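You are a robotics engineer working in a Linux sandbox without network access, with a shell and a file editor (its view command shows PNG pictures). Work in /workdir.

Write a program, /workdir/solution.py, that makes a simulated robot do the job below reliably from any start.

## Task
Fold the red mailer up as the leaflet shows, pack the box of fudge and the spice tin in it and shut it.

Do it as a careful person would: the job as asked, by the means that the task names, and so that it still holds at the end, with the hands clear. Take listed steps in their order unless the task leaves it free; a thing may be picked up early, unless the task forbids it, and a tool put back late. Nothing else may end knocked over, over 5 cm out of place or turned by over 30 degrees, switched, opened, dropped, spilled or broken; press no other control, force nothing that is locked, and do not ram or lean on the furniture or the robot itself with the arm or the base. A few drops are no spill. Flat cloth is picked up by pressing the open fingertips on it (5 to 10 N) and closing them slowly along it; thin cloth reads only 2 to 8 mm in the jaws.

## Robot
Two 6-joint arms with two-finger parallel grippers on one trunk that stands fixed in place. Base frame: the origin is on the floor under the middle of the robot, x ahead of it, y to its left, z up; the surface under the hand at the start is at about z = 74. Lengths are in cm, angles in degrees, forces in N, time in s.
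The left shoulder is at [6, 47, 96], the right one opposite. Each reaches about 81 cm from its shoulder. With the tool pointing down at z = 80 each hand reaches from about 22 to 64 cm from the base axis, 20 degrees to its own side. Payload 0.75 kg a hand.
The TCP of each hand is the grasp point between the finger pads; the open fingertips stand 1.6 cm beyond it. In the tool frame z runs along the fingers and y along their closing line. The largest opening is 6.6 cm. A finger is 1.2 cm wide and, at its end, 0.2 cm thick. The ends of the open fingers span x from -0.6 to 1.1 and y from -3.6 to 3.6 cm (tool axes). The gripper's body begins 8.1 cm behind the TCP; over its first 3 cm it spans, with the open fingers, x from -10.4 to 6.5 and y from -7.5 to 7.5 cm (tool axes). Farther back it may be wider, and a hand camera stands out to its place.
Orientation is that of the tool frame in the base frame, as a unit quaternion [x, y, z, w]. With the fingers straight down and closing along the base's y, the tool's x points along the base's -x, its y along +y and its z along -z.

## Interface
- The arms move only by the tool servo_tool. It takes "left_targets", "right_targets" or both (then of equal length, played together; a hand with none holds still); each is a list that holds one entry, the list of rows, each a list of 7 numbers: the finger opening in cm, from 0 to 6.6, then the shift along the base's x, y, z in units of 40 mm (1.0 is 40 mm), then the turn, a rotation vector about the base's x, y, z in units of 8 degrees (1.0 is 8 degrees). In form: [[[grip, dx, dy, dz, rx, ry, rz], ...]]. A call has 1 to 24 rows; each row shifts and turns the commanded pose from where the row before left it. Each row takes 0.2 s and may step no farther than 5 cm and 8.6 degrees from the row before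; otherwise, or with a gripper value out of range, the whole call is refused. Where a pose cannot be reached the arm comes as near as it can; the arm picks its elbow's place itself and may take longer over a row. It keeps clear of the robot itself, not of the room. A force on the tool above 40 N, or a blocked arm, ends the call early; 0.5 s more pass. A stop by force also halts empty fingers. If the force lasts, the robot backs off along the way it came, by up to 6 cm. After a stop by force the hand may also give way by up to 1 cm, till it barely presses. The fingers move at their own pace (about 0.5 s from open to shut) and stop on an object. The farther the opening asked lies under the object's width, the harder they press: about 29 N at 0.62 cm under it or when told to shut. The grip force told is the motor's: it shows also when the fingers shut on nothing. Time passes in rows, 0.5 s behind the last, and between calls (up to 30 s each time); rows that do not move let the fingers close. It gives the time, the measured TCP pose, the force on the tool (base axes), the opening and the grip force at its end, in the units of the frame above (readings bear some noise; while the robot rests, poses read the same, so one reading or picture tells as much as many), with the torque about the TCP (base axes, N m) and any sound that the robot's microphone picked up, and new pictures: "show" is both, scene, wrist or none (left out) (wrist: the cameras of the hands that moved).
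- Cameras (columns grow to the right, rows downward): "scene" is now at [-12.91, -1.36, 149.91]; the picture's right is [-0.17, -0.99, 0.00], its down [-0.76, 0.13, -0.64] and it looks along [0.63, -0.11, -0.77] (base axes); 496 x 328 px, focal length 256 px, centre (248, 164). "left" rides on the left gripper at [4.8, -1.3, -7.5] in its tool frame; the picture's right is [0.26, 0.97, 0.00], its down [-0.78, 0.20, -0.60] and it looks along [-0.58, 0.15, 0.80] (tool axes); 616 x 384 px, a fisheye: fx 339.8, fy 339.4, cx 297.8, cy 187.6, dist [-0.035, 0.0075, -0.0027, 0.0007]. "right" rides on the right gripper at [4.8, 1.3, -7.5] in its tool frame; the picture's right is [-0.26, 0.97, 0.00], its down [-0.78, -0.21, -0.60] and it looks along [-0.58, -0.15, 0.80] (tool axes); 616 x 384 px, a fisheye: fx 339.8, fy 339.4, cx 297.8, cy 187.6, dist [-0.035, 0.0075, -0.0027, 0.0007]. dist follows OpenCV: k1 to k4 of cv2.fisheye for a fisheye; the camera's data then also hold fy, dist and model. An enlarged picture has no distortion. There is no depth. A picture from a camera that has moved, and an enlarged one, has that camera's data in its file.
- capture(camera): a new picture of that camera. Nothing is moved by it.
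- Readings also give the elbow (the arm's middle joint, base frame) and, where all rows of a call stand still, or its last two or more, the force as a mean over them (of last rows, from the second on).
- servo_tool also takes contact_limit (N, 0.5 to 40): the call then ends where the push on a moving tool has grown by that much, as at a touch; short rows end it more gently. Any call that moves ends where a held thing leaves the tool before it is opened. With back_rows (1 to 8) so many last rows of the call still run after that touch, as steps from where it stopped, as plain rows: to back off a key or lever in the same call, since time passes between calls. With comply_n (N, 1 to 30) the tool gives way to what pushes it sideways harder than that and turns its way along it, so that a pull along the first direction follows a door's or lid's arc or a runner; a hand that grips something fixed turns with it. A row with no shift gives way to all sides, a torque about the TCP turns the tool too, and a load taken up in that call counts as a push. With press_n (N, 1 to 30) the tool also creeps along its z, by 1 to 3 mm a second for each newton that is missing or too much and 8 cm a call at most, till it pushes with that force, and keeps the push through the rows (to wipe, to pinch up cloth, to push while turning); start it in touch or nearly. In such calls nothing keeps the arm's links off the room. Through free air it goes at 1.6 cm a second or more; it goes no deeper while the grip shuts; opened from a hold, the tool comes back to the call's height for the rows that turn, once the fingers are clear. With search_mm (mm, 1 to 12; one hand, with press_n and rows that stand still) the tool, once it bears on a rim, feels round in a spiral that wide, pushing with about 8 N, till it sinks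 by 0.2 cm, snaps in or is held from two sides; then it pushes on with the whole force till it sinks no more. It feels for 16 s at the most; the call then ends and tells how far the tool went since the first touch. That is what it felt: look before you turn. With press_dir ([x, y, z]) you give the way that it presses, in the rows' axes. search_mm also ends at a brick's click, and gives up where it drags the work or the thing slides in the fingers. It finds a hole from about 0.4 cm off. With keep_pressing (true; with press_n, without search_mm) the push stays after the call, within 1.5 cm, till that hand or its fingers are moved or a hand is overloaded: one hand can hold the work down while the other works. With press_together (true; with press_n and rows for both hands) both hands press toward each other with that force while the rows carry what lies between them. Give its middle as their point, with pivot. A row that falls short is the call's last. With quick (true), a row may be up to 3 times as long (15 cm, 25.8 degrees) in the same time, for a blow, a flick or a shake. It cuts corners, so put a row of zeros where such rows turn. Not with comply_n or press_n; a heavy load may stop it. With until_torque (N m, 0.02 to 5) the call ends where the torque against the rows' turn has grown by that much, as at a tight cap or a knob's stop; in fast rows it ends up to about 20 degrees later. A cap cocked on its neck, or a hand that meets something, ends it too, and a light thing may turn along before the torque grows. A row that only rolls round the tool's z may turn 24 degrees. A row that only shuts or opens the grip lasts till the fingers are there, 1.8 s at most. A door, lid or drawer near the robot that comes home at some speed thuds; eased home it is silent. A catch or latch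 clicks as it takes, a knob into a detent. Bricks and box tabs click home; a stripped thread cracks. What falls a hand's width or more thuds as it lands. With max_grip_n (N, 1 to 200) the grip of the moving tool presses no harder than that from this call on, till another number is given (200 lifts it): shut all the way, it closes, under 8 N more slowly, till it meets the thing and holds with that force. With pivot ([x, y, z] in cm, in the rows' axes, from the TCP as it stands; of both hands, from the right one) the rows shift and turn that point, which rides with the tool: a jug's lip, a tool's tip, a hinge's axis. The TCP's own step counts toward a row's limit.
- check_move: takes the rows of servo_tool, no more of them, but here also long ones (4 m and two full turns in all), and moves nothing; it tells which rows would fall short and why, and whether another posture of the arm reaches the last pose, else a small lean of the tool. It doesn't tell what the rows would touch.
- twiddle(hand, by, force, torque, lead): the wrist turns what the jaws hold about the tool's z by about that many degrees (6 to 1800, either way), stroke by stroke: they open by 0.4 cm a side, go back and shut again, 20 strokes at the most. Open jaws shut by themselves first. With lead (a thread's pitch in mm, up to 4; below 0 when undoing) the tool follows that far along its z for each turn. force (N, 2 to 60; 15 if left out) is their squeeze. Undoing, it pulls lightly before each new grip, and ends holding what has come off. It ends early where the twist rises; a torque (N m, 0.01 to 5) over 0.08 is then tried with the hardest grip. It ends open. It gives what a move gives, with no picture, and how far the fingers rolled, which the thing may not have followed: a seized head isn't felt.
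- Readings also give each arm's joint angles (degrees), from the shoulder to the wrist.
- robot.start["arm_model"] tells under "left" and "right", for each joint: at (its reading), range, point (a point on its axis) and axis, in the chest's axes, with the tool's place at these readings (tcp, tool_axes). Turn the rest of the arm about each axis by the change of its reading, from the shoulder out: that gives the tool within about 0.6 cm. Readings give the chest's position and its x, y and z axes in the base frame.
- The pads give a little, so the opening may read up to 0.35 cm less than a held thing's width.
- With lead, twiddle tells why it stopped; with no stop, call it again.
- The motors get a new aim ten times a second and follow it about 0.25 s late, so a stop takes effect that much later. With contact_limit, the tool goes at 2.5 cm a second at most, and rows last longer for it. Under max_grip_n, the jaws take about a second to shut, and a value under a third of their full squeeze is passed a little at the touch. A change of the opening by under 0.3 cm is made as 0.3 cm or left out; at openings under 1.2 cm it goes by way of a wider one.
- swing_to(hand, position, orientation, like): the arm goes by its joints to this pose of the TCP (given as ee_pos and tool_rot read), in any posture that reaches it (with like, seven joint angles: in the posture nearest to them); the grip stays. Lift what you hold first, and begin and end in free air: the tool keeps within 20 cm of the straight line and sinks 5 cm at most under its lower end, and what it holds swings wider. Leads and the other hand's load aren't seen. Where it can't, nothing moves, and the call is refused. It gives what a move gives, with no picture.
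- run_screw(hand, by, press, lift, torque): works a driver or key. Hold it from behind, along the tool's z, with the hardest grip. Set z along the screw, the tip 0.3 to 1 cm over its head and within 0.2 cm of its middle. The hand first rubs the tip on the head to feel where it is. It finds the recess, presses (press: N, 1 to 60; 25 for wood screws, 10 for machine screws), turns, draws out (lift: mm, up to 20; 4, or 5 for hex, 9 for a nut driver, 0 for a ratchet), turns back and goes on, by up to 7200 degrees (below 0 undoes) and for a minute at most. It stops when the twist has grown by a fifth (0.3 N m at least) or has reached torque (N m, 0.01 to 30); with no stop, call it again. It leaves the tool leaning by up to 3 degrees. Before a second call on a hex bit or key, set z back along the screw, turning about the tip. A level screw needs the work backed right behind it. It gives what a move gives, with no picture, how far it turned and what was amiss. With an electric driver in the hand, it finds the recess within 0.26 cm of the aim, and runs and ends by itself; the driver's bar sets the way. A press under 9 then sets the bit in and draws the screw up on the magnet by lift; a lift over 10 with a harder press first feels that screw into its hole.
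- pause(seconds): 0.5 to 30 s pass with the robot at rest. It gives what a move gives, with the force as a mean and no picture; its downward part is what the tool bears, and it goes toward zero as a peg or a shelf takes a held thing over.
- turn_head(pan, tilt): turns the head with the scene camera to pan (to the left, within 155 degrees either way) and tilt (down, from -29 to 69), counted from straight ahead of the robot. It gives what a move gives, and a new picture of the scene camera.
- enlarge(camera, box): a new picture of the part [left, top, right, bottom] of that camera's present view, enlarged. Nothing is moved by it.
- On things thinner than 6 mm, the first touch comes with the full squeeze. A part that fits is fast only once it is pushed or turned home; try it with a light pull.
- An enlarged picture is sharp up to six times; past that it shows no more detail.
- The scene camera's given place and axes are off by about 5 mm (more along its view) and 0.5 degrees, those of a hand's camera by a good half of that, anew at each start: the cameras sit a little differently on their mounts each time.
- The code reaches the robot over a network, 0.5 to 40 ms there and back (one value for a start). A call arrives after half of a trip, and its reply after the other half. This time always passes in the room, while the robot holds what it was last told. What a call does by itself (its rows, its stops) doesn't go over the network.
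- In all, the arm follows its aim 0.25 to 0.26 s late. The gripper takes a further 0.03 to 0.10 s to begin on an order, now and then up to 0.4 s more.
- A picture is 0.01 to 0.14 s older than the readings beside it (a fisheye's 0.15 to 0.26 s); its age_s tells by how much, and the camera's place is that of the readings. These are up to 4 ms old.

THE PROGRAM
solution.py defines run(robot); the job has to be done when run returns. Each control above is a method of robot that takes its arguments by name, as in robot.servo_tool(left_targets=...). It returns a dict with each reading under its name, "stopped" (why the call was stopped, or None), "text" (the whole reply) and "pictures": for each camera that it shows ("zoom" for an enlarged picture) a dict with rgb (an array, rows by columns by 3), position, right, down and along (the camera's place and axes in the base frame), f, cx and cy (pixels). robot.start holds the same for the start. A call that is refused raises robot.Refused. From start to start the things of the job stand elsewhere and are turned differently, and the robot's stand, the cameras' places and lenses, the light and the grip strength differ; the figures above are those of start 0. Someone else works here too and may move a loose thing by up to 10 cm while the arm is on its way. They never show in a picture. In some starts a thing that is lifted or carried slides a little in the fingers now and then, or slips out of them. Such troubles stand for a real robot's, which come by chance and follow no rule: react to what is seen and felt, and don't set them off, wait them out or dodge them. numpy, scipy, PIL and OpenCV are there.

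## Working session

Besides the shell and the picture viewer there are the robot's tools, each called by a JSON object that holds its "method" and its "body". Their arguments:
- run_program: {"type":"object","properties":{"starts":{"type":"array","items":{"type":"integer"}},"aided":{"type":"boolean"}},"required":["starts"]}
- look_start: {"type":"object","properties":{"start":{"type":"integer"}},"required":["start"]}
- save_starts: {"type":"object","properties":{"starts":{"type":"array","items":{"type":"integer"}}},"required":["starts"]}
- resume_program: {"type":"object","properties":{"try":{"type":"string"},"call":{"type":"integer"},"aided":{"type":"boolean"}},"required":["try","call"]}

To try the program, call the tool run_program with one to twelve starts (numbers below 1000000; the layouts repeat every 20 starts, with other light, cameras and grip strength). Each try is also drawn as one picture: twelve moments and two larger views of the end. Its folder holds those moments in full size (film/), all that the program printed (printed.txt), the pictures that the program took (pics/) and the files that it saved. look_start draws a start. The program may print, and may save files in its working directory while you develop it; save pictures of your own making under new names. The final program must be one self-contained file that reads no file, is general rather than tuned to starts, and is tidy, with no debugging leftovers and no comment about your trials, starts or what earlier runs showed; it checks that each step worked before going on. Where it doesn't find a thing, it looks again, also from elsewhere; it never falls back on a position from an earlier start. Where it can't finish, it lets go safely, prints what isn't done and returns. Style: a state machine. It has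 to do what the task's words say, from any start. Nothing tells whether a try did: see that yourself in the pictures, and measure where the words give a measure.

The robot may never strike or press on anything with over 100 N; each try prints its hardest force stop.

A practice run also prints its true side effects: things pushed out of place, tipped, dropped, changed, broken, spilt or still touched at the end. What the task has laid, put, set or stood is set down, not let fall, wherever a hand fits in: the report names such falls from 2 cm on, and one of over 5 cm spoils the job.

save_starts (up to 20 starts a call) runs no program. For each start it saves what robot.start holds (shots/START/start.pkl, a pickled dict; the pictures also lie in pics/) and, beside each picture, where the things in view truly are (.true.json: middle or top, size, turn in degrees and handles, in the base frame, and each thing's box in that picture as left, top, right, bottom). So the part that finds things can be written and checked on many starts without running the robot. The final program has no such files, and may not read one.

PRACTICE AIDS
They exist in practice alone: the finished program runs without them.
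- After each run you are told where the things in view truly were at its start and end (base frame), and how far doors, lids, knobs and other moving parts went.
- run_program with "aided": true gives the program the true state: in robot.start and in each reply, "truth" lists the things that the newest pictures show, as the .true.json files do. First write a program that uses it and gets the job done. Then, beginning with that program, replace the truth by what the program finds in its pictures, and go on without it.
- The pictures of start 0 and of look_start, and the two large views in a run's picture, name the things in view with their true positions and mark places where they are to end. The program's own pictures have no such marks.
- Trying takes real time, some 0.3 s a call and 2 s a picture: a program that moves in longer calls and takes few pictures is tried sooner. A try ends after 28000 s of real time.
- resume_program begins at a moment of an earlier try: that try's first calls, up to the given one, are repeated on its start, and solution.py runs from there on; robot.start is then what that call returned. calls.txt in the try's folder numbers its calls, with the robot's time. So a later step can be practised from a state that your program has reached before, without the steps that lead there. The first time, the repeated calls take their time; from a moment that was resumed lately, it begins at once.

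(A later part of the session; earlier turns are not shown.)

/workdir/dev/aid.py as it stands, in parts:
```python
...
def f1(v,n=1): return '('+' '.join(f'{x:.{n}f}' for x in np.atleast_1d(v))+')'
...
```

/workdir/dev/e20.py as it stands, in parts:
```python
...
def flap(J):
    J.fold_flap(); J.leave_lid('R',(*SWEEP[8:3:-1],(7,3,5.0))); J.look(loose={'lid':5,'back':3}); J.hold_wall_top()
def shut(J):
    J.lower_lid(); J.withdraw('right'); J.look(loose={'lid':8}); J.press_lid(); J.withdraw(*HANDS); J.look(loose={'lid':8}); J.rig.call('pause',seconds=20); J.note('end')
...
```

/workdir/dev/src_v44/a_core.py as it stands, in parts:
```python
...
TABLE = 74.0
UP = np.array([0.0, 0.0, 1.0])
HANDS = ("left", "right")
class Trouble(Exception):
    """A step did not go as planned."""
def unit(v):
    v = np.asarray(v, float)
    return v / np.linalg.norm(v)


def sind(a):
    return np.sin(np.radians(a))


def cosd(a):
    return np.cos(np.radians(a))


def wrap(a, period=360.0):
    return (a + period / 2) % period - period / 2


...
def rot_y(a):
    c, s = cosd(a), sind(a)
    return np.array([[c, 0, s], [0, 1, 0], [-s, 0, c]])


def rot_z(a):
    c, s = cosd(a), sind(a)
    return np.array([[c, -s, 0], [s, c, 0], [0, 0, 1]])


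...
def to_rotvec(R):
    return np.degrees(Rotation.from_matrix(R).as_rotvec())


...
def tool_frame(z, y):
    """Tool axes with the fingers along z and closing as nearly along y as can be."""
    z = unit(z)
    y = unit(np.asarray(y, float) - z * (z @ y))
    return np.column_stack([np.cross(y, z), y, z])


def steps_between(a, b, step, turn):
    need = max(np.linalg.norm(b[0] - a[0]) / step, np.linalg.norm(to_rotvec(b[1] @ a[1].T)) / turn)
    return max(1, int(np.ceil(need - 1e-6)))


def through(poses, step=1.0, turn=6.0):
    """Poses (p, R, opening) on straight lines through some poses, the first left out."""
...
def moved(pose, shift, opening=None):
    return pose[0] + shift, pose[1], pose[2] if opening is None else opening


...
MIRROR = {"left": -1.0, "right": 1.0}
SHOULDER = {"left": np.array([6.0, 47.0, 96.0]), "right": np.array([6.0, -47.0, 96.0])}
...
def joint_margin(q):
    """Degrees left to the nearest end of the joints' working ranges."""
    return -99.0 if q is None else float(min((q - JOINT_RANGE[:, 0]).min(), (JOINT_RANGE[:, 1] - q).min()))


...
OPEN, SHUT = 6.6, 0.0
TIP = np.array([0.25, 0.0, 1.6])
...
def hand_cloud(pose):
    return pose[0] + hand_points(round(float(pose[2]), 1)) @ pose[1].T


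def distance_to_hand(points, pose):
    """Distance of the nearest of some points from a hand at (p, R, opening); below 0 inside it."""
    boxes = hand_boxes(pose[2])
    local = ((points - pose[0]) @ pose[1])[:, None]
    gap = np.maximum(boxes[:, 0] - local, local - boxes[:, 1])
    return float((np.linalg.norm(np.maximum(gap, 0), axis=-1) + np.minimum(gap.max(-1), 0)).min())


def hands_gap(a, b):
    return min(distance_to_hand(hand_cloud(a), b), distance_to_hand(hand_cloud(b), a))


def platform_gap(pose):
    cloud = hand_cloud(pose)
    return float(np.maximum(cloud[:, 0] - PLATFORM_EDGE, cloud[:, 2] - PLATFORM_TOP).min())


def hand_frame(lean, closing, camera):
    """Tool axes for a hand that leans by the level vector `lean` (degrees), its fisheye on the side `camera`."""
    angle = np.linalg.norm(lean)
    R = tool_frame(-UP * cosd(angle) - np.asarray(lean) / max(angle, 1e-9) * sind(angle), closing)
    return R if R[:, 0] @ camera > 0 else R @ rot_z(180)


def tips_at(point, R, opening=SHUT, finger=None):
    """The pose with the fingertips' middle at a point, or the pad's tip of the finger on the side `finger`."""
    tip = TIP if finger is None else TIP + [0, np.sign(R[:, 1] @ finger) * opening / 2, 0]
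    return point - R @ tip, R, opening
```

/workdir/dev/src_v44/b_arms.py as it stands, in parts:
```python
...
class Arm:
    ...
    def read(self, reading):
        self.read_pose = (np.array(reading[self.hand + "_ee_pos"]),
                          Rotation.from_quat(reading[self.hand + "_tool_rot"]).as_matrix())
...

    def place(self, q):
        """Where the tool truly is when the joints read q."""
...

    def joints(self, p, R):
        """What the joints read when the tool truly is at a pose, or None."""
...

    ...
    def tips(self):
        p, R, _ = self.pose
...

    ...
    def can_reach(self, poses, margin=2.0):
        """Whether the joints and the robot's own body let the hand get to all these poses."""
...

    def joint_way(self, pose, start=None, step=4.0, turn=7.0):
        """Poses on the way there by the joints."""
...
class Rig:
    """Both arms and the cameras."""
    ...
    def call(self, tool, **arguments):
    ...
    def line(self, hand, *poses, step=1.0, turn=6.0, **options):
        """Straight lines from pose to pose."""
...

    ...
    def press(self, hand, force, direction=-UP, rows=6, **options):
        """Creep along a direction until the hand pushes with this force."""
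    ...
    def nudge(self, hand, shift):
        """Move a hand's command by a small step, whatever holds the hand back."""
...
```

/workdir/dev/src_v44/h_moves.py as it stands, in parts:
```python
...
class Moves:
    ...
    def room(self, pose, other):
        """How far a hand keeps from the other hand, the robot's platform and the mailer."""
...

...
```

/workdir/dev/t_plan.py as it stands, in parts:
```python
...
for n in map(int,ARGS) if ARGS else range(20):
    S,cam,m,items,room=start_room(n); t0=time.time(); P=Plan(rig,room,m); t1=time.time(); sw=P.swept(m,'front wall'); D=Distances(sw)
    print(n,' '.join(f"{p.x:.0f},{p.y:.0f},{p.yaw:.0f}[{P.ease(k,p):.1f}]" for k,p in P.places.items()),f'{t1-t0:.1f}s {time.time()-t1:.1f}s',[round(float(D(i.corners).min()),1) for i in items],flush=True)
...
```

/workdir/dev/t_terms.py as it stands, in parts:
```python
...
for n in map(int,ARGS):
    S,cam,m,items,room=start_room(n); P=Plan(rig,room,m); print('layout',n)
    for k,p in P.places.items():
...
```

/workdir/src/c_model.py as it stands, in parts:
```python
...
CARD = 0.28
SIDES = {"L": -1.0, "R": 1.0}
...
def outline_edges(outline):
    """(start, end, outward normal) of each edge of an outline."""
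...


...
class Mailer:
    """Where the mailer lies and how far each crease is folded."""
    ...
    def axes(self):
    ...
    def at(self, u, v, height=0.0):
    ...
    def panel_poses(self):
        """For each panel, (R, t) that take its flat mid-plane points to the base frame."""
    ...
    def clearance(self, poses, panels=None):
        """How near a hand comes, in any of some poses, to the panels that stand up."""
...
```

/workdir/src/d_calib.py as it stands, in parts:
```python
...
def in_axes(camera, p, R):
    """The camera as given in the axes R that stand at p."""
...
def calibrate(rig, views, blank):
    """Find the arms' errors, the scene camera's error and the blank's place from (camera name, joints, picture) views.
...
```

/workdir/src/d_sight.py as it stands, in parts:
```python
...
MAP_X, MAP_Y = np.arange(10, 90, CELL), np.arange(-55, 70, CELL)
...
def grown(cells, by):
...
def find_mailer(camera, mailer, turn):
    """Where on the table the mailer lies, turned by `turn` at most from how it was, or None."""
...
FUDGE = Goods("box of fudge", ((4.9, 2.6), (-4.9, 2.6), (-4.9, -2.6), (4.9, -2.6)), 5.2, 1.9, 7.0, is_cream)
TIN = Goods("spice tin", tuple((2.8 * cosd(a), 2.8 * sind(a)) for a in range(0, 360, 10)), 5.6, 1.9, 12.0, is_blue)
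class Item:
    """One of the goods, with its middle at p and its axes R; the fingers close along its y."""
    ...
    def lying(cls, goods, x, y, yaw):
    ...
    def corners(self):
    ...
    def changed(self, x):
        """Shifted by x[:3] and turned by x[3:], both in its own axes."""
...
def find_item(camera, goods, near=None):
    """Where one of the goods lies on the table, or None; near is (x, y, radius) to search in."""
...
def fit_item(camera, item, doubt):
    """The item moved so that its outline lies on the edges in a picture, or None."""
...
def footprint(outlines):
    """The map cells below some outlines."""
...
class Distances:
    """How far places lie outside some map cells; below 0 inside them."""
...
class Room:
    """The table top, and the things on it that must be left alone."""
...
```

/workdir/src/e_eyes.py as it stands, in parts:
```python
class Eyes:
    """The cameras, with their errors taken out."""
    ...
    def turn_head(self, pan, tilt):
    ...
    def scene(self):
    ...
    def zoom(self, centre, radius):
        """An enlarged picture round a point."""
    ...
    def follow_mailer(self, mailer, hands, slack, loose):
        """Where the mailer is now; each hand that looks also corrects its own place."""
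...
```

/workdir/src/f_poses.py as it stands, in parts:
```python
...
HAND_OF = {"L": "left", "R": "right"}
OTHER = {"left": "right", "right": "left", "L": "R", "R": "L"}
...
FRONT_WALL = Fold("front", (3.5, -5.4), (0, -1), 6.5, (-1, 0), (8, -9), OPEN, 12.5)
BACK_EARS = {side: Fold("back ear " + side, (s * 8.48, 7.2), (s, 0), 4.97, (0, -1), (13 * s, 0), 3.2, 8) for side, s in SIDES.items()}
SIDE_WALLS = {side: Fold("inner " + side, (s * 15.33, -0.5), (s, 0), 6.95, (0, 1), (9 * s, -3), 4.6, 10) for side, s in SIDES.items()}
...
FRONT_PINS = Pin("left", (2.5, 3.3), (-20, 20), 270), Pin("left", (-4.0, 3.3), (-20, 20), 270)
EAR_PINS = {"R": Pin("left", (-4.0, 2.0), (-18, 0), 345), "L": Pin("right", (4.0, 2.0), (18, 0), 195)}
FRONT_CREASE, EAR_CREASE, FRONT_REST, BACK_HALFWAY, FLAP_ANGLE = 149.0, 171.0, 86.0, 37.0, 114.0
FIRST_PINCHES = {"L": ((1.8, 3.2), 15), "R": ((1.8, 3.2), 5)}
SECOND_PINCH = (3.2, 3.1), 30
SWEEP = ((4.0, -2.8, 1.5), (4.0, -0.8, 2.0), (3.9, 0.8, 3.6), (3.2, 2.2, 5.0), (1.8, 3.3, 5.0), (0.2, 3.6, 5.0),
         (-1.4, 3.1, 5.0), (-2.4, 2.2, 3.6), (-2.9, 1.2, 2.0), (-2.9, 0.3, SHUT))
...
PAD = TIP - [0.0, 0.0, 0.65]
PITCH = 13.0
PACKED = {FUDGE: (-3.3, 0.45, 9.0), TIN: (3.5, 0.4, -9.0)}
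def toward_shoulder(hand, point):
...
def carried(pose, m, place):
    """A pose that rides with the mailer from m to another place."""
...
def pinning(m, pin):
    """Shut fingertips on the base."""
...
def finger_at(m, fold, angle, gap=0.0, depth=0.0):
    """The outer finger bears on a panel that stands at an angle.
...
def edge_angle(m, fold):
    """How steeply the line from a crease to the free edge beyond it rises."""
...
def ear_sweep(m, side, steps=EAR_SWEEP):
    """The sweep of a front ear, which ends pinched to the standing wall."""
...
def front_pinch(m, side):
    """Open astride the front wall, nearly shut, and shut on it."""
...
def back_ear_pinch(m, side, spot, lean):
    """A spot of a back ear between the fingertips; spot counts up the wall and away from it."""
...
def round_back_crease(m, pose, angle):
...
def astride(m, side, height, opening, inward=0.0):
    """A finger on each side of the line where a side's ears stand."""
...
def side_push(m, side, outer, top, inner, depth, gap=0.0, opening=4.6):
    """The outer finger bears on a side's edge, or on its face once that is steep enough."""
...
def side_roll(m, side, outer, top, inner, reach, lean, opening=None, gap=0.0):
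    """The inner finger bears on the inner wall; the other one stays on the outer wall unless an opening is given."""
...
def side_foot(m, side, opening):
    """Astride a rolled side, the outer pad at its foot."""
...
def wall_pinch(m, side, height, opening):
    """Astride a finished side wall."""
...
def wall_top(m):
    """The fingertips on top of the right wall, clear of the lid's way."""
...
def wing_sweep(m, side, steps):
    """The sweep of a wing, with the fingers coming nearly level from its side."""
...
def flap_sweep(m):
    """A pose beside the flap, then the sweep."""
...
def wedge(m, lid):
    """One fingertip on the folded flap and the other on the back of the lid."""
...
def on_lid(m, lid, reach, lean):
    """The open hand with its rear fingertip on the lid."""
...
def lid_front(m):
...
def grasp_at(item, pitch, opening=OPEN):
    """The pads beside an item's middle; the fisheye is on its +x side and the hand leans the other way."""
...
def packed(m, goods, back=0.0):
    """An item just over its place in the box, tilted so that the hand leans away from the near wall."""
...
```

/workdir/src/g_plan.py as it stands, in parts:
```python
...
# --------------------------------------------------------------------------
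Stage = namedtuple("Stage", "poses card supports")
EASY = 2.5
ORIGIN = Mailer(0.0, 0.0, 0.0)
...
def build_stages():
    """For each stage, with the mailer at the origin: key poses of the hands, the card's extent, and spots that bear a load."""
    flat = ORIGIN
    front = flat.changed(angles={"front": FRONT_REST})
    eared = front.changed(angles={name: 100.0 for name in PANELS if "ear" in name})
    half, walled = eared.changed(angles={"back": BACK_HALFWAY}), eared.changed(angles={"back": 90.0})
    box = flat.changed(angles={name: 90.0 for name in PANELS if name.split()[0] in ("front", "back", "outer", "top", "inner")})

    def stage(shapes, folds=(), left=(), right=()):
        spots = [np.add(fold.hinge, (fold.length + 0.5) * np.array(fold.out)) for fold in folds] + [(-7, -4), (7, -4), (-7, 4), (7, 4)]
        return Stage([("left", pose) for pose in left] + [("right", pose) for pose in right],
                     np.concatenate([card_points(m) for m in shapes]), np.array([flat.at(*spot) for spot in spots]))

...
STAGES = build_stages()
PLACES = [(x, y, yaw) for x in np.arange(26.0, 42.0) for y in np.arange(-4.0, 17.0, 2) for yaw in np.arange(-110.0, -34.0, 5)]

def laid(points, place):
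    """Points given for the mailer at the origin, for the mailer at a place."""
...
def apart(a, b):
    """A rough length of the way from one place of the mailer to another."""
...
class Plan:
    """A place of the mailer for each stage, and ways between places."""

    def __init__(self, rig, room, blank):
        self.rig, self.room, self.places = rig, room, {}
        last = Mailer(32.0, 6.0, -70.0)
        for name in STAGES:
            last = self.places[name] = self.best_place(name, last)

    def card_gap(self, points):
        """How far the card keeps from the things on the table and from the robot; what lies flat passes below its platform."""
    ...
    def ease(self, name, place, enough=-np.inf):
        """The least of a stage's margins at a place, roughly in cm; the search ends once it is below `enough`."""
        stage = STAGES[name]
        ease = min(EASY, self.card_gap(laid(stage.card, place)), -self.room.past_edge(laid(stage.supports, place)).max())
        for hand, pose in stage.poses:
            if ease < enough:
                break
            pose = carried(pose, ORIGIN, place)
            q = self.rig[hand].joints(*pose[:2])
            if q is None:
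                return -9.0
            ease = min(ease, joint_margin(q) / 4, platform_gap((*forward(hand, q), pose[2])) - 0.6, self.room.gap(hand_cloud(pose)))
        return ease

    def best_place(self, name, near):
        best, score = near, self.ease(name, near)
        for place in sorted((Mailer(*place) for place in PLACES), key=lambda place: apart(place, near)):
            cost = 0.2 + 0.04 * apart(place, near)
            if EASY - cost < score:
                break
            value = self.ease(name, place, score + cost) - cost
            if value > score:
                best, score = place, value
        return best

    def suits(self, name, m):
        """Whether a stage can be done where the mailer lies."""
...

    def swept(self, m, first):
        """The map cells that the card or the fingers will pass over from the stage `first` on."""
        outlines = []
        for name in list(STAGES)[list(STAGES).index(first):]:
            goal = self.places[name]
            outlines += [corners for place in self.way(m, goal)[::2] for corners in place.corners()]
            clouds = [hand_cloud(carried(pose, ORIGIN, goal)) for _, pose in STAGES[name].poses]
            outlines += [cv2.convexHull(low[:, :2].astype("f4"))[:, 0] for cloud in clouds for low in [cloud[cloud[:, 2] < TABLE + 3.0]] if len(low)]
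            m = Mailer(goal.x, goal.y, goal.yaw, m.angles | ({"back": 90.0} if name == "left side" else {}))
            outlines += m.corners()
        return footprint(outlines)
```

```bash
cd /workdir && python3 - <<'EOF'
s=open('src/g_plan.py').read()
s=s.replace("EASY = 2.5","EASY = 2.0").replace("np.arange(26.0, 42.0)","np.arange(27.0, 42.0, 0.5)")
s=s.replace("self.card_gap(laid(stage.card, place)), -self.room.past_edge(laid(stage.supports, place)).max())","self.card_gap(laid(stage.card, place)) + 0.3, 0.5 - self.room.past_edge(laid(stage.supports, place)).max())")
s=s.replace("cost = 0.2 + 0.04 * apart(place, near)","cost = 0.2 + 0.05 * apart(place, near)")
open('src/g_plan.py','w').write(s)
s=open('src/f_poses.py').read()
s=s.replace('"L": ((1.8, 3.2), 15)','"L": ((1.8, 3.2), 18)')
open('src/f_poses.py','w').write(s)
EOF
python3 dev/t_plan.py
```

```text
0 33,6,-50[2.0] 34,6,-95[2.0] 34,6,-85[2.0] 34,6,-95[2.0] 36,6,-85[2.0] 36,6,-85[2.0] 36,6,-85[2.0] 36,0,-85[2.0] 36,0,-90[2.0] 0.8s 0.1s [-2.5, 10.3]
1 32,6,-45[2.0] 30,6,-90[0.9] 30,6,-90[0.9] 30,6,-90[1.1] 36,4,-85[2.0] 36,8,-85[2.0] 36,8,-85[2.0] 36,0,-85[2.0] 36,0,-90[2.0] 2.0s 0.1s [-3.3, -14.7]
2 38,6,-70[2.0] 38,6,-85[2.0] 38,6,-85[2.0] 35,4,-90[2.0] 35,4,-90[1.9] 35,4,-90[2.0] 35,4,-90[2.0] 35,0,-90[2.0] 35,0,-90[2.0] 0.6s 0.1s [-8.8, 8.4]
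3 37,6,-70[2.0] 37,6,-85[2.0] 37,6,-85[2.0] 35,4,-90[2.0] 35,4,-90[1.9] 35,12,-85[1.5] 35,12,-85[2.0] 35,0,-85[2.0] 35,0,-90[2.0] 1.5s 0.1s [-14.1, -1.0]
4 33,6,-50[2.0] 32,6,-85[0.9] 32,6,-85[0.9] 32,4,-80[1.5] 36,4,-85[2.0] 36,4,-85[2.0] 36,4,-85[2.0] 36,0,-85[2.0] 36,0,-90[2.0] 3.6s 0.1s [-2.8, -6.9]
5 33,6,-50[2.0] 33,6,-95[1.1] 33,6,-95[0.9] 32,4,-85[2.0] 36,4,-85[2.0] 36,4,-85[2.0] 36,4,-85[2.0] 36,0,-85[2.0] 36,0,-90[2.0] 2.0s 0.1s [-5.0, -3.5]
6 32,6,-45[2.0] 30,6,-90[0.9] 30,6,-90[0.9] 30,6,-90[1.1] 35,4,-90[1.9] 35,8,-90[2.0] 35,8,-90[2.0] 35,0,-90[2.0] 35,0,-90[2.0] 1.9s 0.1s [-14.0, -3.8]
7 33,6,-50[2.0] 34,6,-95[2.0] 34,6,-85[2.0] 34,6,-95[2.0] 36,6,-85[2.0] 36,6,-85[2.0] 36,6,-85[2.0] 36,0,-85[2.0] 36,0,-90[2.0] 0.9s 0.1s [-1.0, -6.2]
8 33,6,-50[2.0] 34,6,-95[2.0] 34,6,-85[2.0] 34,6,-95[2.0] 41,0,-70[1.1] 41,0,-90[2.0] 40,2,-90[2.0] 38,0,-85[2.0] 36,0,-100[2.0] 2.0s 0.2s [4.6, 0.5]
9 33,6,-50[2.0] 34,6,-95[2.0] 34,6,-85[2.0] 34,6,-95[2.0] 36,6,-85[2.0] 36,8,-85[2.0] 36,8,-85[2.0] 36,0,-85[2.0] 36,0,-90[2.0] 0.9s 0.1s [-11.2, -3.6]
10 33,6,-50[2.0] 35,-2,-100[2.0] 38,-2,-100[1.4] 32,4,-85[2.0] 36,4,-85[2.0] 36,12,-75[1.2] 36,12,-75[2.0] 36,2,-75[2.0] 36,2,-90[2.0] 2.7s 0.2s [-18.0, -12.4]
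11 33,6,-50[2.0] 34,6,-95[2.0] 34,6,-85[2.0] 34,6,-95[2.0] 42,-2,-65[1.1] 42,-2,-90[2.0] 40,2,-90[2.0] 38,0,-85[2.0] 37,0,-90[2.0] 1.5s 0.2s [0.5, -4.7]
12 33,6,-50[2.0] 34,6,-95[2.0] 34,6,-85[2.0] 34,6,-95[2.0] 36,6,-85[2.0] 36,6,-85[2.0] 36,6,-85[2.0] 36,0,-85[2.0] 36,0,-90[2.0] 1.0s 0.1s [-8.4, -3.0]
13 33,6,-50[2.0] 34,6,-95[2.0] 34,6,-85[2.0] 34,6,-95[2.0] 36,6,-85[2.0] 36,6,-85[2.0] 36,6,-85[2.0] 36,0,-85[2.0] 36,0,-90[2.0] 0.9s 0.1s [-0.5, 2.2]
14 32,6,-40[1.8] 28,6,-90[0.3] 28,6,-90[0.3] 28,6,-90[0.6] 34,4,-90[1.5] 34,4,-90[1.9] 34,4,-90[1.9] 34,0,-90[2.0] 34,0,-90[2.0] 2.7s 0.1s [-6.2, 3.6]
15 33,6,-50[2.0] 34,6,-95[1.9] 34,4,-85[2.0] 34,4,-85[2.0] 36,4,-85[2.0] 36,12,-75[1.2] 36,12,-75[2.0] 36,2,-75[2.0] 36,2,-90[2.0] 2.0s 0.1s [-14.5, -12.8]
16 33,6,-50[2.0] 34,6,-95[1.9] 34,8,-85[1.9] 34,6,-95[2.0] 36,6,-85[2.0] 36,8,-85[2.0] 36,8,-85[2.0] 36,0,-85[2.0] 36,0,-90[2.0] 1.3s 0.1s [-8.2, -2.5]
17 33,6,-50[2.0] 34,6,-95[2.0] 34,6,-85[2.0] 34,6,-95[2.0] 36,6,-85[2.0] 36,6,-85[2.0] 36,6,-85[2.0] 36,0,-85[2.0] 36,0,-90[2.0] 0.9s 0.1s [-9.5, -5.4]
18 33,6,-50[2.0] 34,6,-95[2.0] 34,6,-85[2.0] 34,6,-95[2.0] 36,6,-85[2.0] 36,6,-85[2.0] 36,6,-85[2.0] 36,0,-85[2.0] 36,0,-90[2.0] 0.9s 0.1s [-9.5, 0.5]
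19 33,6,-50[2.0] 34,6,-95[1.6] 34,6,-85[1.6] 34,4,-85[2.0] 36,4,-85[2.0] 35,12,-85[1.8] 35,12,-85[2.0] 35,0,-85[2.0] 35,0,-90[2.0] 2.0s 0.1s [-12.3, -11.2]
```

View /tmp/top.png

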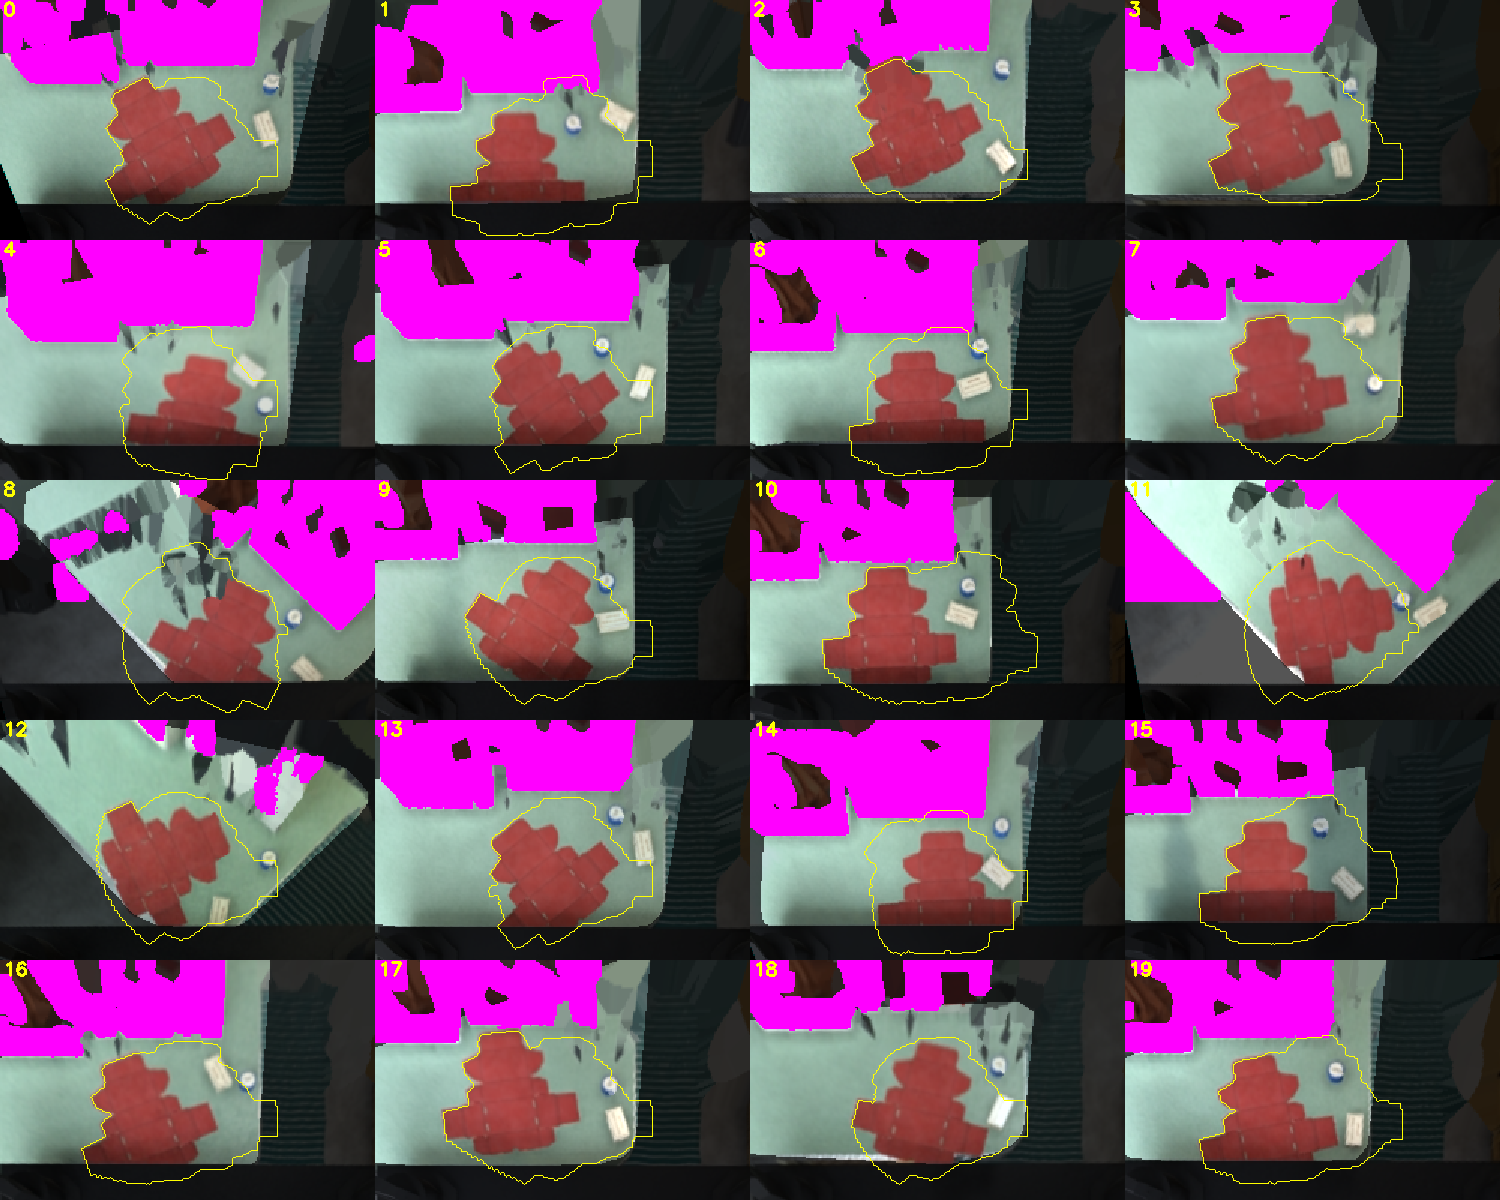

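```bash
cd /workdir && python3 - <<'EOF'
s=open('src/g_plan.py').read()
s=s.replace('Stage = namedtuple("Stage", "poses card supports")','Stage = namedtuple("Stage", "poses angles card supports")')
s=s.replace('''    """For each stage, with the mailer at the origin: key poses of the hands, the card's extent, and spots that bear a load."""''',
'''    """For each stage, with the mailer at the origin: key poses, the creases at its start, the card's extent, spots that bear a load."""''')
s=s.replace('''[("right", pose) for pose in right],
''','''[("right", pose) for pose in right], shapes[0].angles,
''')
i=s.index('    def swept(')
s=s[:i]+'''    def swept(self, m):
        """The map cells that the card or the fingers will pass low over."""
        outlines = []
        for name, stage in STAGES.items():
            goal = self.places[name]
            shapes = [corners for place in self.way(Mailer(m.x, m.y, m.yaw, stage.angles), goal) for corners in place.corners()]
            shapes += [cloud[cloud[:, 2] < TABLE + 3.0] for _, pose in stage.poses for cloud in [hand_cloud(carried(pose, ORIGIN, goal))]]
            outlines += [cv2.convexHull(points[:, :2].astype("f4"))[:, 0] for points in shapes if (points[:, 2] < TABLE + 3.0).any()]
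            m = goal
        return footprint(outlines)
'''
s=s.replace("def __init__(self, rig, room, blank):","def __init__(self, rig, room):")
open('src/g_plan.py','w').write(s)
EOF
sed -i "s/Plan(rig,room,m)/Plan(rig,room)/; s/P.swept(m,'front wall')/P.swept(m)/" dev/t_plan.py dev/t_terms.py
cat > src/h_moves.py <<'EOF'


# --------------------------------------------------------------------------
# Getting the hands to the mailer, holding it and moving it about
# --------------------------------------------------------------------------
ASIDE = {hand: (np.array([27.0, -50.0 * s, 97.0]), tool_frame(-UP, [0, 1, 0]), OPEN) for hand, s in MIRROR.items()}


class Moves:
    """What both hands do at every stage."""

    def __init__(self, rig):
        self.rig, self.eyes = rig, Eyes(rig)
        self.mailer = self.room = self.plan = None

    def expect(self, angles):
        self.mailer = self.mailer.changed(angles=angles)

    def look(self, *hands, slack=0.8, loose=()):
        """Bring the mailer's place and its loose creases up to date; with little slack it must not have moved far."""
        before = self.mailer
        self.mailer = self.eyes.follow_mailer(before, hands, slack, dict(loose))
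        if slack < 1.0 and apart(before, self.mailer) > 4.0:
            raise Trouble("the mailer is not where it was")

    def rest_pose(self, hand):
        s = -MIRROR[hand]
        return np.array([31.0, 5.0 + 27.0 * s, 95.0]), hand_frame([0, 0, 0], [1, 0, 0], [0, -s, 0]), self.rig[hand].grip

    def rise(self, *hands, height=84.0, **options):
        """Straight up until the fingertips are at a height."""
        low = [self.rig[hand] for hand in hands if self.rig[hand].tips[2] < height - 0.5]
        if low:
            self.rig.follow({arm.hand: through([arm.pose, moved(arm.pose, UP * (height - arm.tips[2]))], 2.5) for arm in low}, free=True, **options)

    def leeway(self, pose, other):
        """How far a hand keeps from the other hand, the robot's platform, the mailer and the things on the table."""
        return min(hands_gap(pose, other), platform_gap(pose), self.mailer.clearance([pose]), self.room.gap(hand_cloud(pose)))

    def route(self, hand, goal, other=None):
        """A way through free air, straight by the joints or round by some roomy poses."""
        arm, other = self.rig[hand], other or self.rig[OTHER[hand]].pose
        start = arm.target
        need = min(1.5, self.leeway(start, other) - 0.3, self.leeway(goal, other) - 0.3)
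        floor = min((p + R @ TIP)[2] for p, R, _ in (start, goal)) - 1.0
        aside, rest = np.array([-1.0, -7.0 * MIRROR[hand], 3.0]), self.rest_pose(hand)
        for stops in ([], [moved(start, 4 * UP)], [moved(goal, 4 * UP)], [moved(start, aside)], [moved(goal, aside)],
                      [moved(start, aside), moved(goal, aside)], [moved(start, 2 * aside), moved(goal, 2 * aside)], [rest],
                      [moved(start, aside), rest, moved(goal, aside)], [moved(start, 8 * UP), rest, moved(goal, 8 * UP)],
                      [moved(start, 2 * aside), rest, moved(goal, 2 * aside)]):
            if arm.can_reach(stops):
                poses = [start, *stops, goal]
                way = [pose for a, b in zip(poses, poses[1:]) for pose in arm.joint_way(b, a)]
                if all(self.leeway(pose, other) > need and (pose[0] + pose[1] @ TIP)[2] > floor for pose in way):
                    return way
        raise Trouble(f"found no free way for the {hand} hand")

    def travel(self, goals):
        """Move hands through free air, together where their ways keep apart."""
        if len(goals) == 2:
            try:
                ways = {hand: self.route(hand, goals[hand], goals[OTHER[hand]]) for hand in HANDS}
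            except Trouble:
                ways = None
            if ways and min(hands_gap(*[way[min(k, len(way) - 1)] for way in ways.values()]) for k in range(max(map(len, ways.values())))) > 2:
                self.rig.follow(ways, free=True)
                return
        for hand in sorted(goals, key=lambda hand: -hands_gap(goals[hand], self.rig[OTHER[hand]].pose)):
            self.rig.follow({hand: self.route(hand, goals[hand])}, free=True)

    def withdraw(self, *hands):
        self.rise(*hands)
        goals = {hand: self.rest_pose(hand) for hand in hands}
        self.travel({hand: goal for hand, goal in goals.items() if steps_between(self.rig[hand].pose, goal, 2.0, 8.0) > 1})

    def come_down(self, poses, above=0.7, height=83.0):
        """Bring hands from above to a little over some poses."""
        self.travel({hand: moved(pose, UP * max(above + 1, height - (pose[0] + pose[1] @ TIP)[2])) for hand, pose in poses.items()})
        for gap, step in ((above + 1, 2.5), (above, 0.6)):
            self.rig.follow({hand: through([self.rig[hand].target, moved(pose, UP * gap)], step) for hand, pose in poses.items()}, free=True)

    def push_down(self, hand, force, **options):
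        """Push straight down; the soft arm needs a command that slants toward its shoulder for that."""
        self.rig.press(hand, force, unit(-UP + 0.3 * toward_shoulder(hand, self.rig[hand].tips)), **options)

    def touch(self, hand):
        """Lower the fingertips onto flat card, and correct the hand's own height by that."""
        arm = self.rig[hand]
        for _ in range(3):
            self.push_down(hand, 4)
            R = arm.pose[1]
            error = TABLE + CARD - (arm.tips[2] - 0.5 * abs(R[2, 0]) - (arm.width / 2 + 0.1) * abs(R[2, 1]))
            print("   touch", hand, f1(error, 2))  # dev
            if error > -0.9:
                arm.base[2] += min(error, 0.8)
                return
        raise Trouble(f"something is in the way of the {hand} fingertips")

    def let_go(self, hand, opening=None, height=84.0):
        """Take the load off a hand, open it and lift it clear."""
        arm = self.rig[hand]
        if arm.force[2] > 12:
            self.push_down(hand, 3)
        if opening is not None:
            self.rig.follow({hand: [moved(arm.target, 0, opening)]}, settle=3, max_grip_n=200)
        self.rise(hand, height=height)

    def pin(self, pin):
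        """Hold the base down with shut fingertips."""
        self.come_down({pin.hand: pinning(self.mailer, pin)}, above=0.5)
        self.touch(pin.hand)
        self.push_down(pin.hand, 21, keep_pressing=True)
        self.note("pinned")

    def clamp(self, hand):
        """Pinch what stands between the fingers, with their tips pressed on the base."""
        self.push_down(hand, 6)
        self.rig[hand].grip = SHUT
        self.push_down(hand, 18, rows=10, keep_pressing=True, max_grip_n=200)
        self.note("clamped")

    def check_pinch(self, hand, what, layers):
        if not layers * CARD - 0.2 < self.rig[hand].width < layers * CARD + 0.45:
            raise Trouble(f"the {hand} hand missed {what}")

    def carry(self, hands, stage):
        """Slide the mailer to a stage's place with the hands that pinch it."""
        m, goal = self.mailer, self.plan.places[stage]
        if apart(m, goal) < 0.6:
            return
        holds = [(hand, self.rig[hand].target) for hand in hands]
        places = self.plan.way(m, goal, holds)
        ways = {hand: [carried(pose, m, place) for place in places[1:]] for hand, pose in holds}
        for free in set(HANDS) - set(hands):
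            if min(hands_gap(pose, self.rig[free].pose) for pose in ways[OTHER[free]]) < 1.5:
                self.withdraw(free)
        self.rig.follow(ways, settle=2)
        self.mailer = places[-1]
        self.note("carried")

    def slide_ways(self, places):
        """A way for a fingertip of each hand on flat card, along as many of some places as the hands can follow."""
        m, options = places[0], {hand: [] for hand in HANDS}
        spots = [("base", 0, 0), ("lid", 0, 17), ("flap", 0, 25)] + [(f"{name} {side}", s * u, v) for side, s in SIDES.items()
                                                                     for name, u, v in (("outer", 12, 0), ("inner", 19, 0), ("wing", 10.5, 17.5))]
        panels = m.panel_poses()
        for name, *spot in spots + [("base", -5.5, 0.5), ("base", 5.5, 0.5)]:
            points = [place.at(*spot, CARD) for place in places]
            for hand in HANDS if panels[name][0][2, 2] > 0.998 else ():
                for lean in (0, 15, 30):
                    poses = [tips_at(point, hand_frame(lean * back, np.cross(UP, back), back)) for point in points for back in [toward_shoulder(hand, point)]]
                    count = next((k for k, (point, pose) in enumerate(zip(points, poses)) if self.room.past_edge(point) > -1.0
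                                  or self.room.gap(hand_cloud(pose)) < 1.5 or not self.rig[hand].can_reach([pose, moved(pose, 9 * UP)], 5)), len(poses))
                    if count > 2 and m.clearance([poses[0], poses[0]]) > 1.0:
                        options[hand].append((40.0 * count / len(poses) - 0.1 * lean, spot, poses[:count]))
                    if count == len(poses):
                        break
        pairs = sorted(((min(a[0], b[0]) + 0.6 * min(np.hypot(*np.subtract(a[1], b[1])), 32), a[2], b[2])
                        for a in options["left"] for b in options["right"]), key=lambda pair: -pair[0])
        for _, left, right in pairs:
            both = list(zip(left, right))
            if all(a[0][1] > b[0][1] and hands_gap(a, b) > 2.5 for a, b in both[::4] + both[-1:]):
                return {"left": left[:len(both)], "right": right[:len(both)]}
        raise Trouble("found no way to slide the blank")

    def slide(self, goal):
        """Slide the blank toward a place with a fingertip of each hand on it."""
        rig, ways = self.rig, self.slide_ways(self.plan.way(self.mailer, goal))
        self.come_down({hand: ways[hand][0] for hand in HANDS}, above=1.5)
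        self.look()
        rig.follow({hand: through([rig[hand].target, moved(ways[hand][0], 0.5 * UP)], 0.6) for hand in HANDS}, free=True)
        for hand in HANDS:
            self.touch(hand)
            self.push_down(hand, 9)
        before = np.array([rig[hand].tips for hand in HANDS])
        ways = {hand: [moved(pose, UP * (rig[hand].tips[2] - TABLE - CARD)) for pose in ways[hand][1:]] for hand in HANDS}
        for _ in range(4):
            rig.follow(ways, settle=1, press_n=9, press_dir=[0.0, 0.0, -1.0])
            self.note("sliding")
            if max(np.linalg.norm((ways[hand][-1][0] - rig[hand].pose[0])[:2]) for hand in HANDS) < 0.3:
                break
            ways = {hand: through([rig[hand].pose, ways[hand][-1]], 0.5) for hand in HANDS}
        after = np.array([rig[hand].tips for hand in HANDS])
        turn = wrap(np.degrees(np.angle(complex(*(after[0] - after[1])[:2]) / complex(*(before[0] - before[1])[:2]))))
        centre = after.mean(0) + rot_z(turn) @ (self.mailer.at(0, 0) - before.mean(0))
        self.mailer = Mailer(centre[0], centre[1], self.mailer.yaw + turn, self.mailer.angles)
        self.withdraw(*HANDS)

    def move_box(self, stage):
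        """Take the box by a finished side wall and slide it to a stage's place."""
        m = self.mailer
        for side, hand in HAND_OF.items():
            pose = wall_pinch(m, side, 4.0, 3.0)
            ends = [pose, carried(pose, m, self.plan.places[stage])]
            if m.angles["inner " + side] > 80 and self.rig[hand].can_reach(ends + [moved(end, 6 * UP) for end in ends]):
                self.come_down({hand: pose}, above=0.0, height=84.0)
                self.rig.follow({hand: [moved(pose, 0, SHUT)]}, settle=4, max_grip_n=200)
                self.check_pinch(hand, "the side wall", 3)
                self.carry([hand], stage)
                self.let_go(hand, 3.0)
                self.withdraw(hand)
                return
        raise Trouble("cannot reach the box to move it")

    def bring(self, stage):
        """See to it that the mailer lies where a stage can be done."""
        for _ in range(6):
            if self.plan.suits(stage, self.mailer):
                return
            self.withdraw(*HANDS)
            if self.mailer.angles["inner L"] > 80:
                self.move_box(stage)
            else:
                self.slide(self.plan.places[stage])
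            self.look(slack=1.5)
        raise Trouble("could not bring the mailer into reach")
EOF
cat > src/i_fold.py <<'EOF'


# --------------------------------------------------------------------------
# Folding the walls
# --------------------------------------------------------------------------
class Folding(Moves):
    """Moves on the walls and their ears."""

    def edge_height(self, fold):
        return fold.length * sind(max(0.0, min(edge_angle(self.mailer, fold), 90.0)))

    def lift_edge(self, hand, fold, last, force):
        """Press a pad against a panel's edge and rise with it to an angle; says whether the edge came along."""
        m, arm, clear = self.mailer, self.rig[hand], self.edge_height(fold)
        first, inward = np.degrees(np.arcsin(clear / fold.length)), -m.axes @ [*fold.out, 0.0]
        contact = finger_at(m, fold, first, 0.0, min(1.2, clear - 0.3))
        self.rig.line(hand, moved(contact, 0.5 * UP - 0.7 * inward), moved(contact, 0.1 * UP - 0.4 * inward), step=0.5, free=True)
        if clear < 0.9:
            self.rig.press(hand, 3.0, -UP, rows=9)
        level = arm.pose[0][2]

        def drawn_in(height):
            return fold.length * cosd(first) - np.sqrt(fold.length**2 - min(clear + height, 0.95 * fold.length) ** 2)

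        self.rig.nudge(hand, ((contact[0] - arm.pose[0]) @ inward + force / 8) * inward)
        for _ in range(24):
            risen, felt = arm.pose[0][2] - level, -arm.force @ inward
            print(f"      risen {risen:.2f} ahead {(arm.pose[0] - contact[0]) @ inward - drawn_in(risen):.2f} F {f1(arm.force,0)}")  # dev
            if (arm.pose[0] - contact[0]) @ inward > drawn_in(risen) + 1.5 + min(1.2, clear):
                break
            if clear + risen > fold.length * sind(last) - 0.2:
                self.note("lifted")
                return True
            step = (0.5 if risen < 1.5 else 0.8) * (felt > 0.8 * force - 1)
            follow = drawn_in(risen + step) - drawn_in(risen)
            self.rig.nudge(hand, step * UP + (follow + np.clip((force - felt) / 12, -0.3, 0.5)) * inward)
        self.note("slipped")
        return False

    def let_edge_go(self, hand, fold):
        arm, out = self.rig[hand], self.mailer.axes @ [*fold.out, 0.0]
        self.rig.line(hand, moved(arm.pose, ((finger_at(self.mailer, fold, 0, 1.6)[0] - arm.pose[0]) @ out) * out), step=0.8, free=True)

    def pry(self, hand, fold):
        """Bend a flat panel up just enough for a pad to get below its edge."""
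        for attempt in range(4):
            if self.rig[hand].tips[2] > TABLE + 6:
                self.come_down({hand: finger_at(self.mailer, fold, 0.0, 0.8)}, above=1.5)
            elif attempt:
                self.rig.line(hand, moved(finger_at(self.mailer, fold, 0.0, 1.0), 1.5 * UP), step=1.5, free=True)
            self.look(hand, loose={fold.name: 8} if self.mailer.angles[fold.name] else {})
            if self.edge_height(fold) > 0.9:
                return
            lifted = self.lift_edge(hand, fold, 40, fold.force)
            self.let_edge_go(hand, fold)
            self.expect({fold.name: 15.0 if lifted else 5.0})
            if lifted:
                return
        raise Trouble(f"could not lift the edge of the panel '{fold.name}'")

    def get_under(self, hand, fold, angle):
        """Raise a pried panel on a pad."""
        for _ in range(4):
            ready = finger_at(self.mailer, fold, edge_angle(self.mailer, fold), 1.0)
            self.rig.line(hand, moved(ready, 0.5 * UP), step=1.5, free=True)
            self.look(hand, loose={fold.name: 8})
            pried = self.edge_height(fold) > 0.9
            lifted = self.lift_edge(hand, fold, angle, 4.5 if pried else fold.force)
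            if lifted and pried:
                return
            self.let_edge_go(hand, fold)
            self.expect({fold.name: max(self.mailer.angles[fold.name], 18.0 if lifted else 5.0)})
        raise Trouble(f"could not get under the panel '{fold.name}'")

    def crease(self, hand, fold, angle, seconds):
        """Fold a pried panel well over, hold it there so that the crease sets, and let it come back."""
        self.get_under(hand, fold, 48)
        m, rest = self.mailer, 0.6 * (angle - 13)
        depth = min(1.3, fold.length * sind(55) - (self.rig[hand].pose[0] - finger_at(m, fold, 0)[0])[2])
        self.rig.follow({hand: [finger_at(m, fold, a, 0.0, np.interp(a, [55, 80], [max(0.6, depth), 1.3]))
                                for a in (*range(57, int(angle) - 3, 6), angle)]}, settle=2)
        self.rig.call("pause", seconds=seconds)
        self.note("creased")
        back = [(a, 0.0) for a in np.arange(angle - 10, rest, -14)] + [(rest, 0.6), (rest, 1.2)]
        self.rig.follow({hand: [finger_at(m, fold, a, gap, 1.3) for a, gap in back]}, free=True)
        self.rise(hand)
        self.expect({fold.name: rest + 4})

    def pinch_front_wall(self, side):
        hand, (ready, *pinch) = HAND_OF[side], front_pinch(self.mailer, side)
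        self.come_down({hand: ready}, above=0.0)
        self.rig.line(hand, *pinch, step=0.5, settle=4, max_grip_n=200)
        self.note("wall pinched")
        self.check_pinch(hand, "the front wall", 1)
        self.expect({"front": FRONT_REST})

    def fold_front_ear(self, side):
        """Sweep a front ear round with one finger and keep it pinched to the wall."""
        hand, sweep = HAND_OF[side], ear_sweep(self.mailer, side)
        self.come_down({hand: sweep[0]}, above=0.0)
        self.rig.follow({hand: through(sweep[:-1], 0.7)})
        self.rig.line(hand, sweep[-1], step=0.5, settle=4, max_grip_n=200)
        self.note("ear pinched")
        self.check_pinch(hand, "the front ear", 2)
        self.expect({"front ear " + side: 172.0})

    def release_front_wall(self, side):
        hand, ear = HAND_OF[side], "front ear " + side
        self.rig.line(hand, *ear_sweep(self.mailer, side, ((-2.9, 1.2, 2.0), (-2.9, 3.6, 4.8))), step=0.7, free=True)
        self.rise(hand)
        self.expect({ear: min(self.mailer.angles[ear], 102.0)})

    def pinch_back_ears(self, pinches):
        """pinches: for each side, the spot and the hand's lean."""
        poses = {HAND_OF[side]: back_ear_pinch(self.mailer, side, *pinch) for side, pinch in pinches.items()}
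        self.come_down({hand: moved(pose, -0.6 * MIRROR[hand] * self.mailer.axes[:, 0], 3.2) for hand, pose in poses.items()}, above=0.0, height=84.0)
        self.rig.follow({hand: through([self.rig[hand].target, pose], 0.2) for hand, pose in poses.items()}, settle=3, max_grip_n=200)
        self.note("ears pinched")
        for side in pinches:
            self.check_pinch(HAND_OF[side], "the back ear", 1)
            self.expect({"back ear " + side: 90.0})

    def turn_back_wall(self, hands, goal, within, limit):
        """Turn the back wall up by pinched ears until it is seen at an angle; the table keeps the base from turning along."""
        m, turned = self.mailer, 0.0
        poses = {hand: self.rig[hand].target for hand in hands}
        for _ in range(4):
            lack = goal - self.mailer.angles["back"]
            if abs(lack) < within:
                return
            step = min(lack, limit - turned)
            angles = turned + np.linspace(0, step, 2 + int(abs(step) / 3))[1:]
            self.rig.follow({hand: [round_back_crease(m, pose, angle) for angle in angles] for hand, pose in poses.items()}, settle=1)
            turned += step
            self.expect({"back": goal - 1})
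            self.note("back wall")
            self.look(loose={"back": 6})
        if abs(goal - self.mailer.angles["back"]) > 3 * within:
            raise Trouble("could not raise the back wall")

    def clamp_ears(self):
        """From astride them, clamp the right ears: that holds the mailer and its back wall."""
        m, arm = self.mailer, self.rig["right"]
        self.push_down("right", 3)
        self.rig.line("right", moved(arm.pose, 0.8 * UP), astride(m, "R", 1.2, 1.2), astride(m, "R", 0.8, 1.2), step=0.4, free=True)
        self.clamp("right")
        self.check_pinch("right", "the ears", 1)
        self.expect({"back ear R": 90.0, "front ear R": 90.0})

    def raise_side(self, side):
        """Bend a side up against the ears and fold the strip at its top over, so that both creases set."""
        hand, fold = HAND_OF[side], SIDE_WALLS[side]
        self.pry(hand, fold)
        self.get_under(hand, fold, 40)
        m = self.mailer
        way = [side_push(m, side, a, 10, np.interp(a, [30, 70], [38, 33]), np.interp(a, [3, 45], [1.0, 2.0])) for a in np.arange(3, 60, 3)]
        way += [side_push(m, side, a, np.interp(a, [60, 90], [10, 7]), np.interp(a, [60, 90], [33, 22]), np.interp(a, [60, 88], [2.2, 5.1]),
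                          0.0, np.interp(a, [60, 80], [4.6, OPEN])) for a in np.arange(60, 91, 2)]
        self.rig.follow({hand: way})
        self.note("raised")
        self.rig.follow({hand: [side_push(m, side, 92, top, 34, 5.1, -0.15, OPEN) for top in np.arange(12, 103, 5)]})
        self.rig.call("pause", seconds=5)
        self.note("top folded")
        back = ((88, 88, 24, 0), (82, 76, 20, 0), (76, 66, 18, 0), (70, 58, 16, 0), (62, 52, 15, 0), (54, 50, 14, 0), (48, 48, 13, 0.8))
        self.rig.follow({hand: [side_push(m, side, *angles, 5.1, gap, OPEN) for *angles, gap in back]}, free=True)
        self.rise(hand, height=90.0)
        self.expect({"outer " + side: 88.0, "top " + side: 45.0, "inner " + side: 18.0, "front ear " + side: 93.0, "back ear " + side: 93.0})
        self.note("side raised")

    def roll_side(self, side):
        """Push a creased side upright and roll its inner wall over the ears."""
        m, hand = self.mailer, HAND_OF[side]
        self.come_down({hand: side_roll(m, side, 50, 50, 15, 3.0, 18, OPEN, 2.5)}, above=0.0, height=88.0)
        self.rig.line(hand, *[side_roll(m, side, *angles, 3.0, 18, OPEN, 0.3) for angles in ((50, 50, 15), (65, 54, 18), (78, 58, 21), (91, 62, 23))], step=0.5)
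        steps = ((70, 25, 3.0, 18), (86, 32, 3.3, 16), (93, 41, 4.0, 12), (95, 50, 5.2, 6))
        self.rig.line(hand, *[side_roll(m, side, 91, *step) for step in steps], side_foot(m, side, 4.2), step=0.4)
        self.note("down")
        self.touch(hand)
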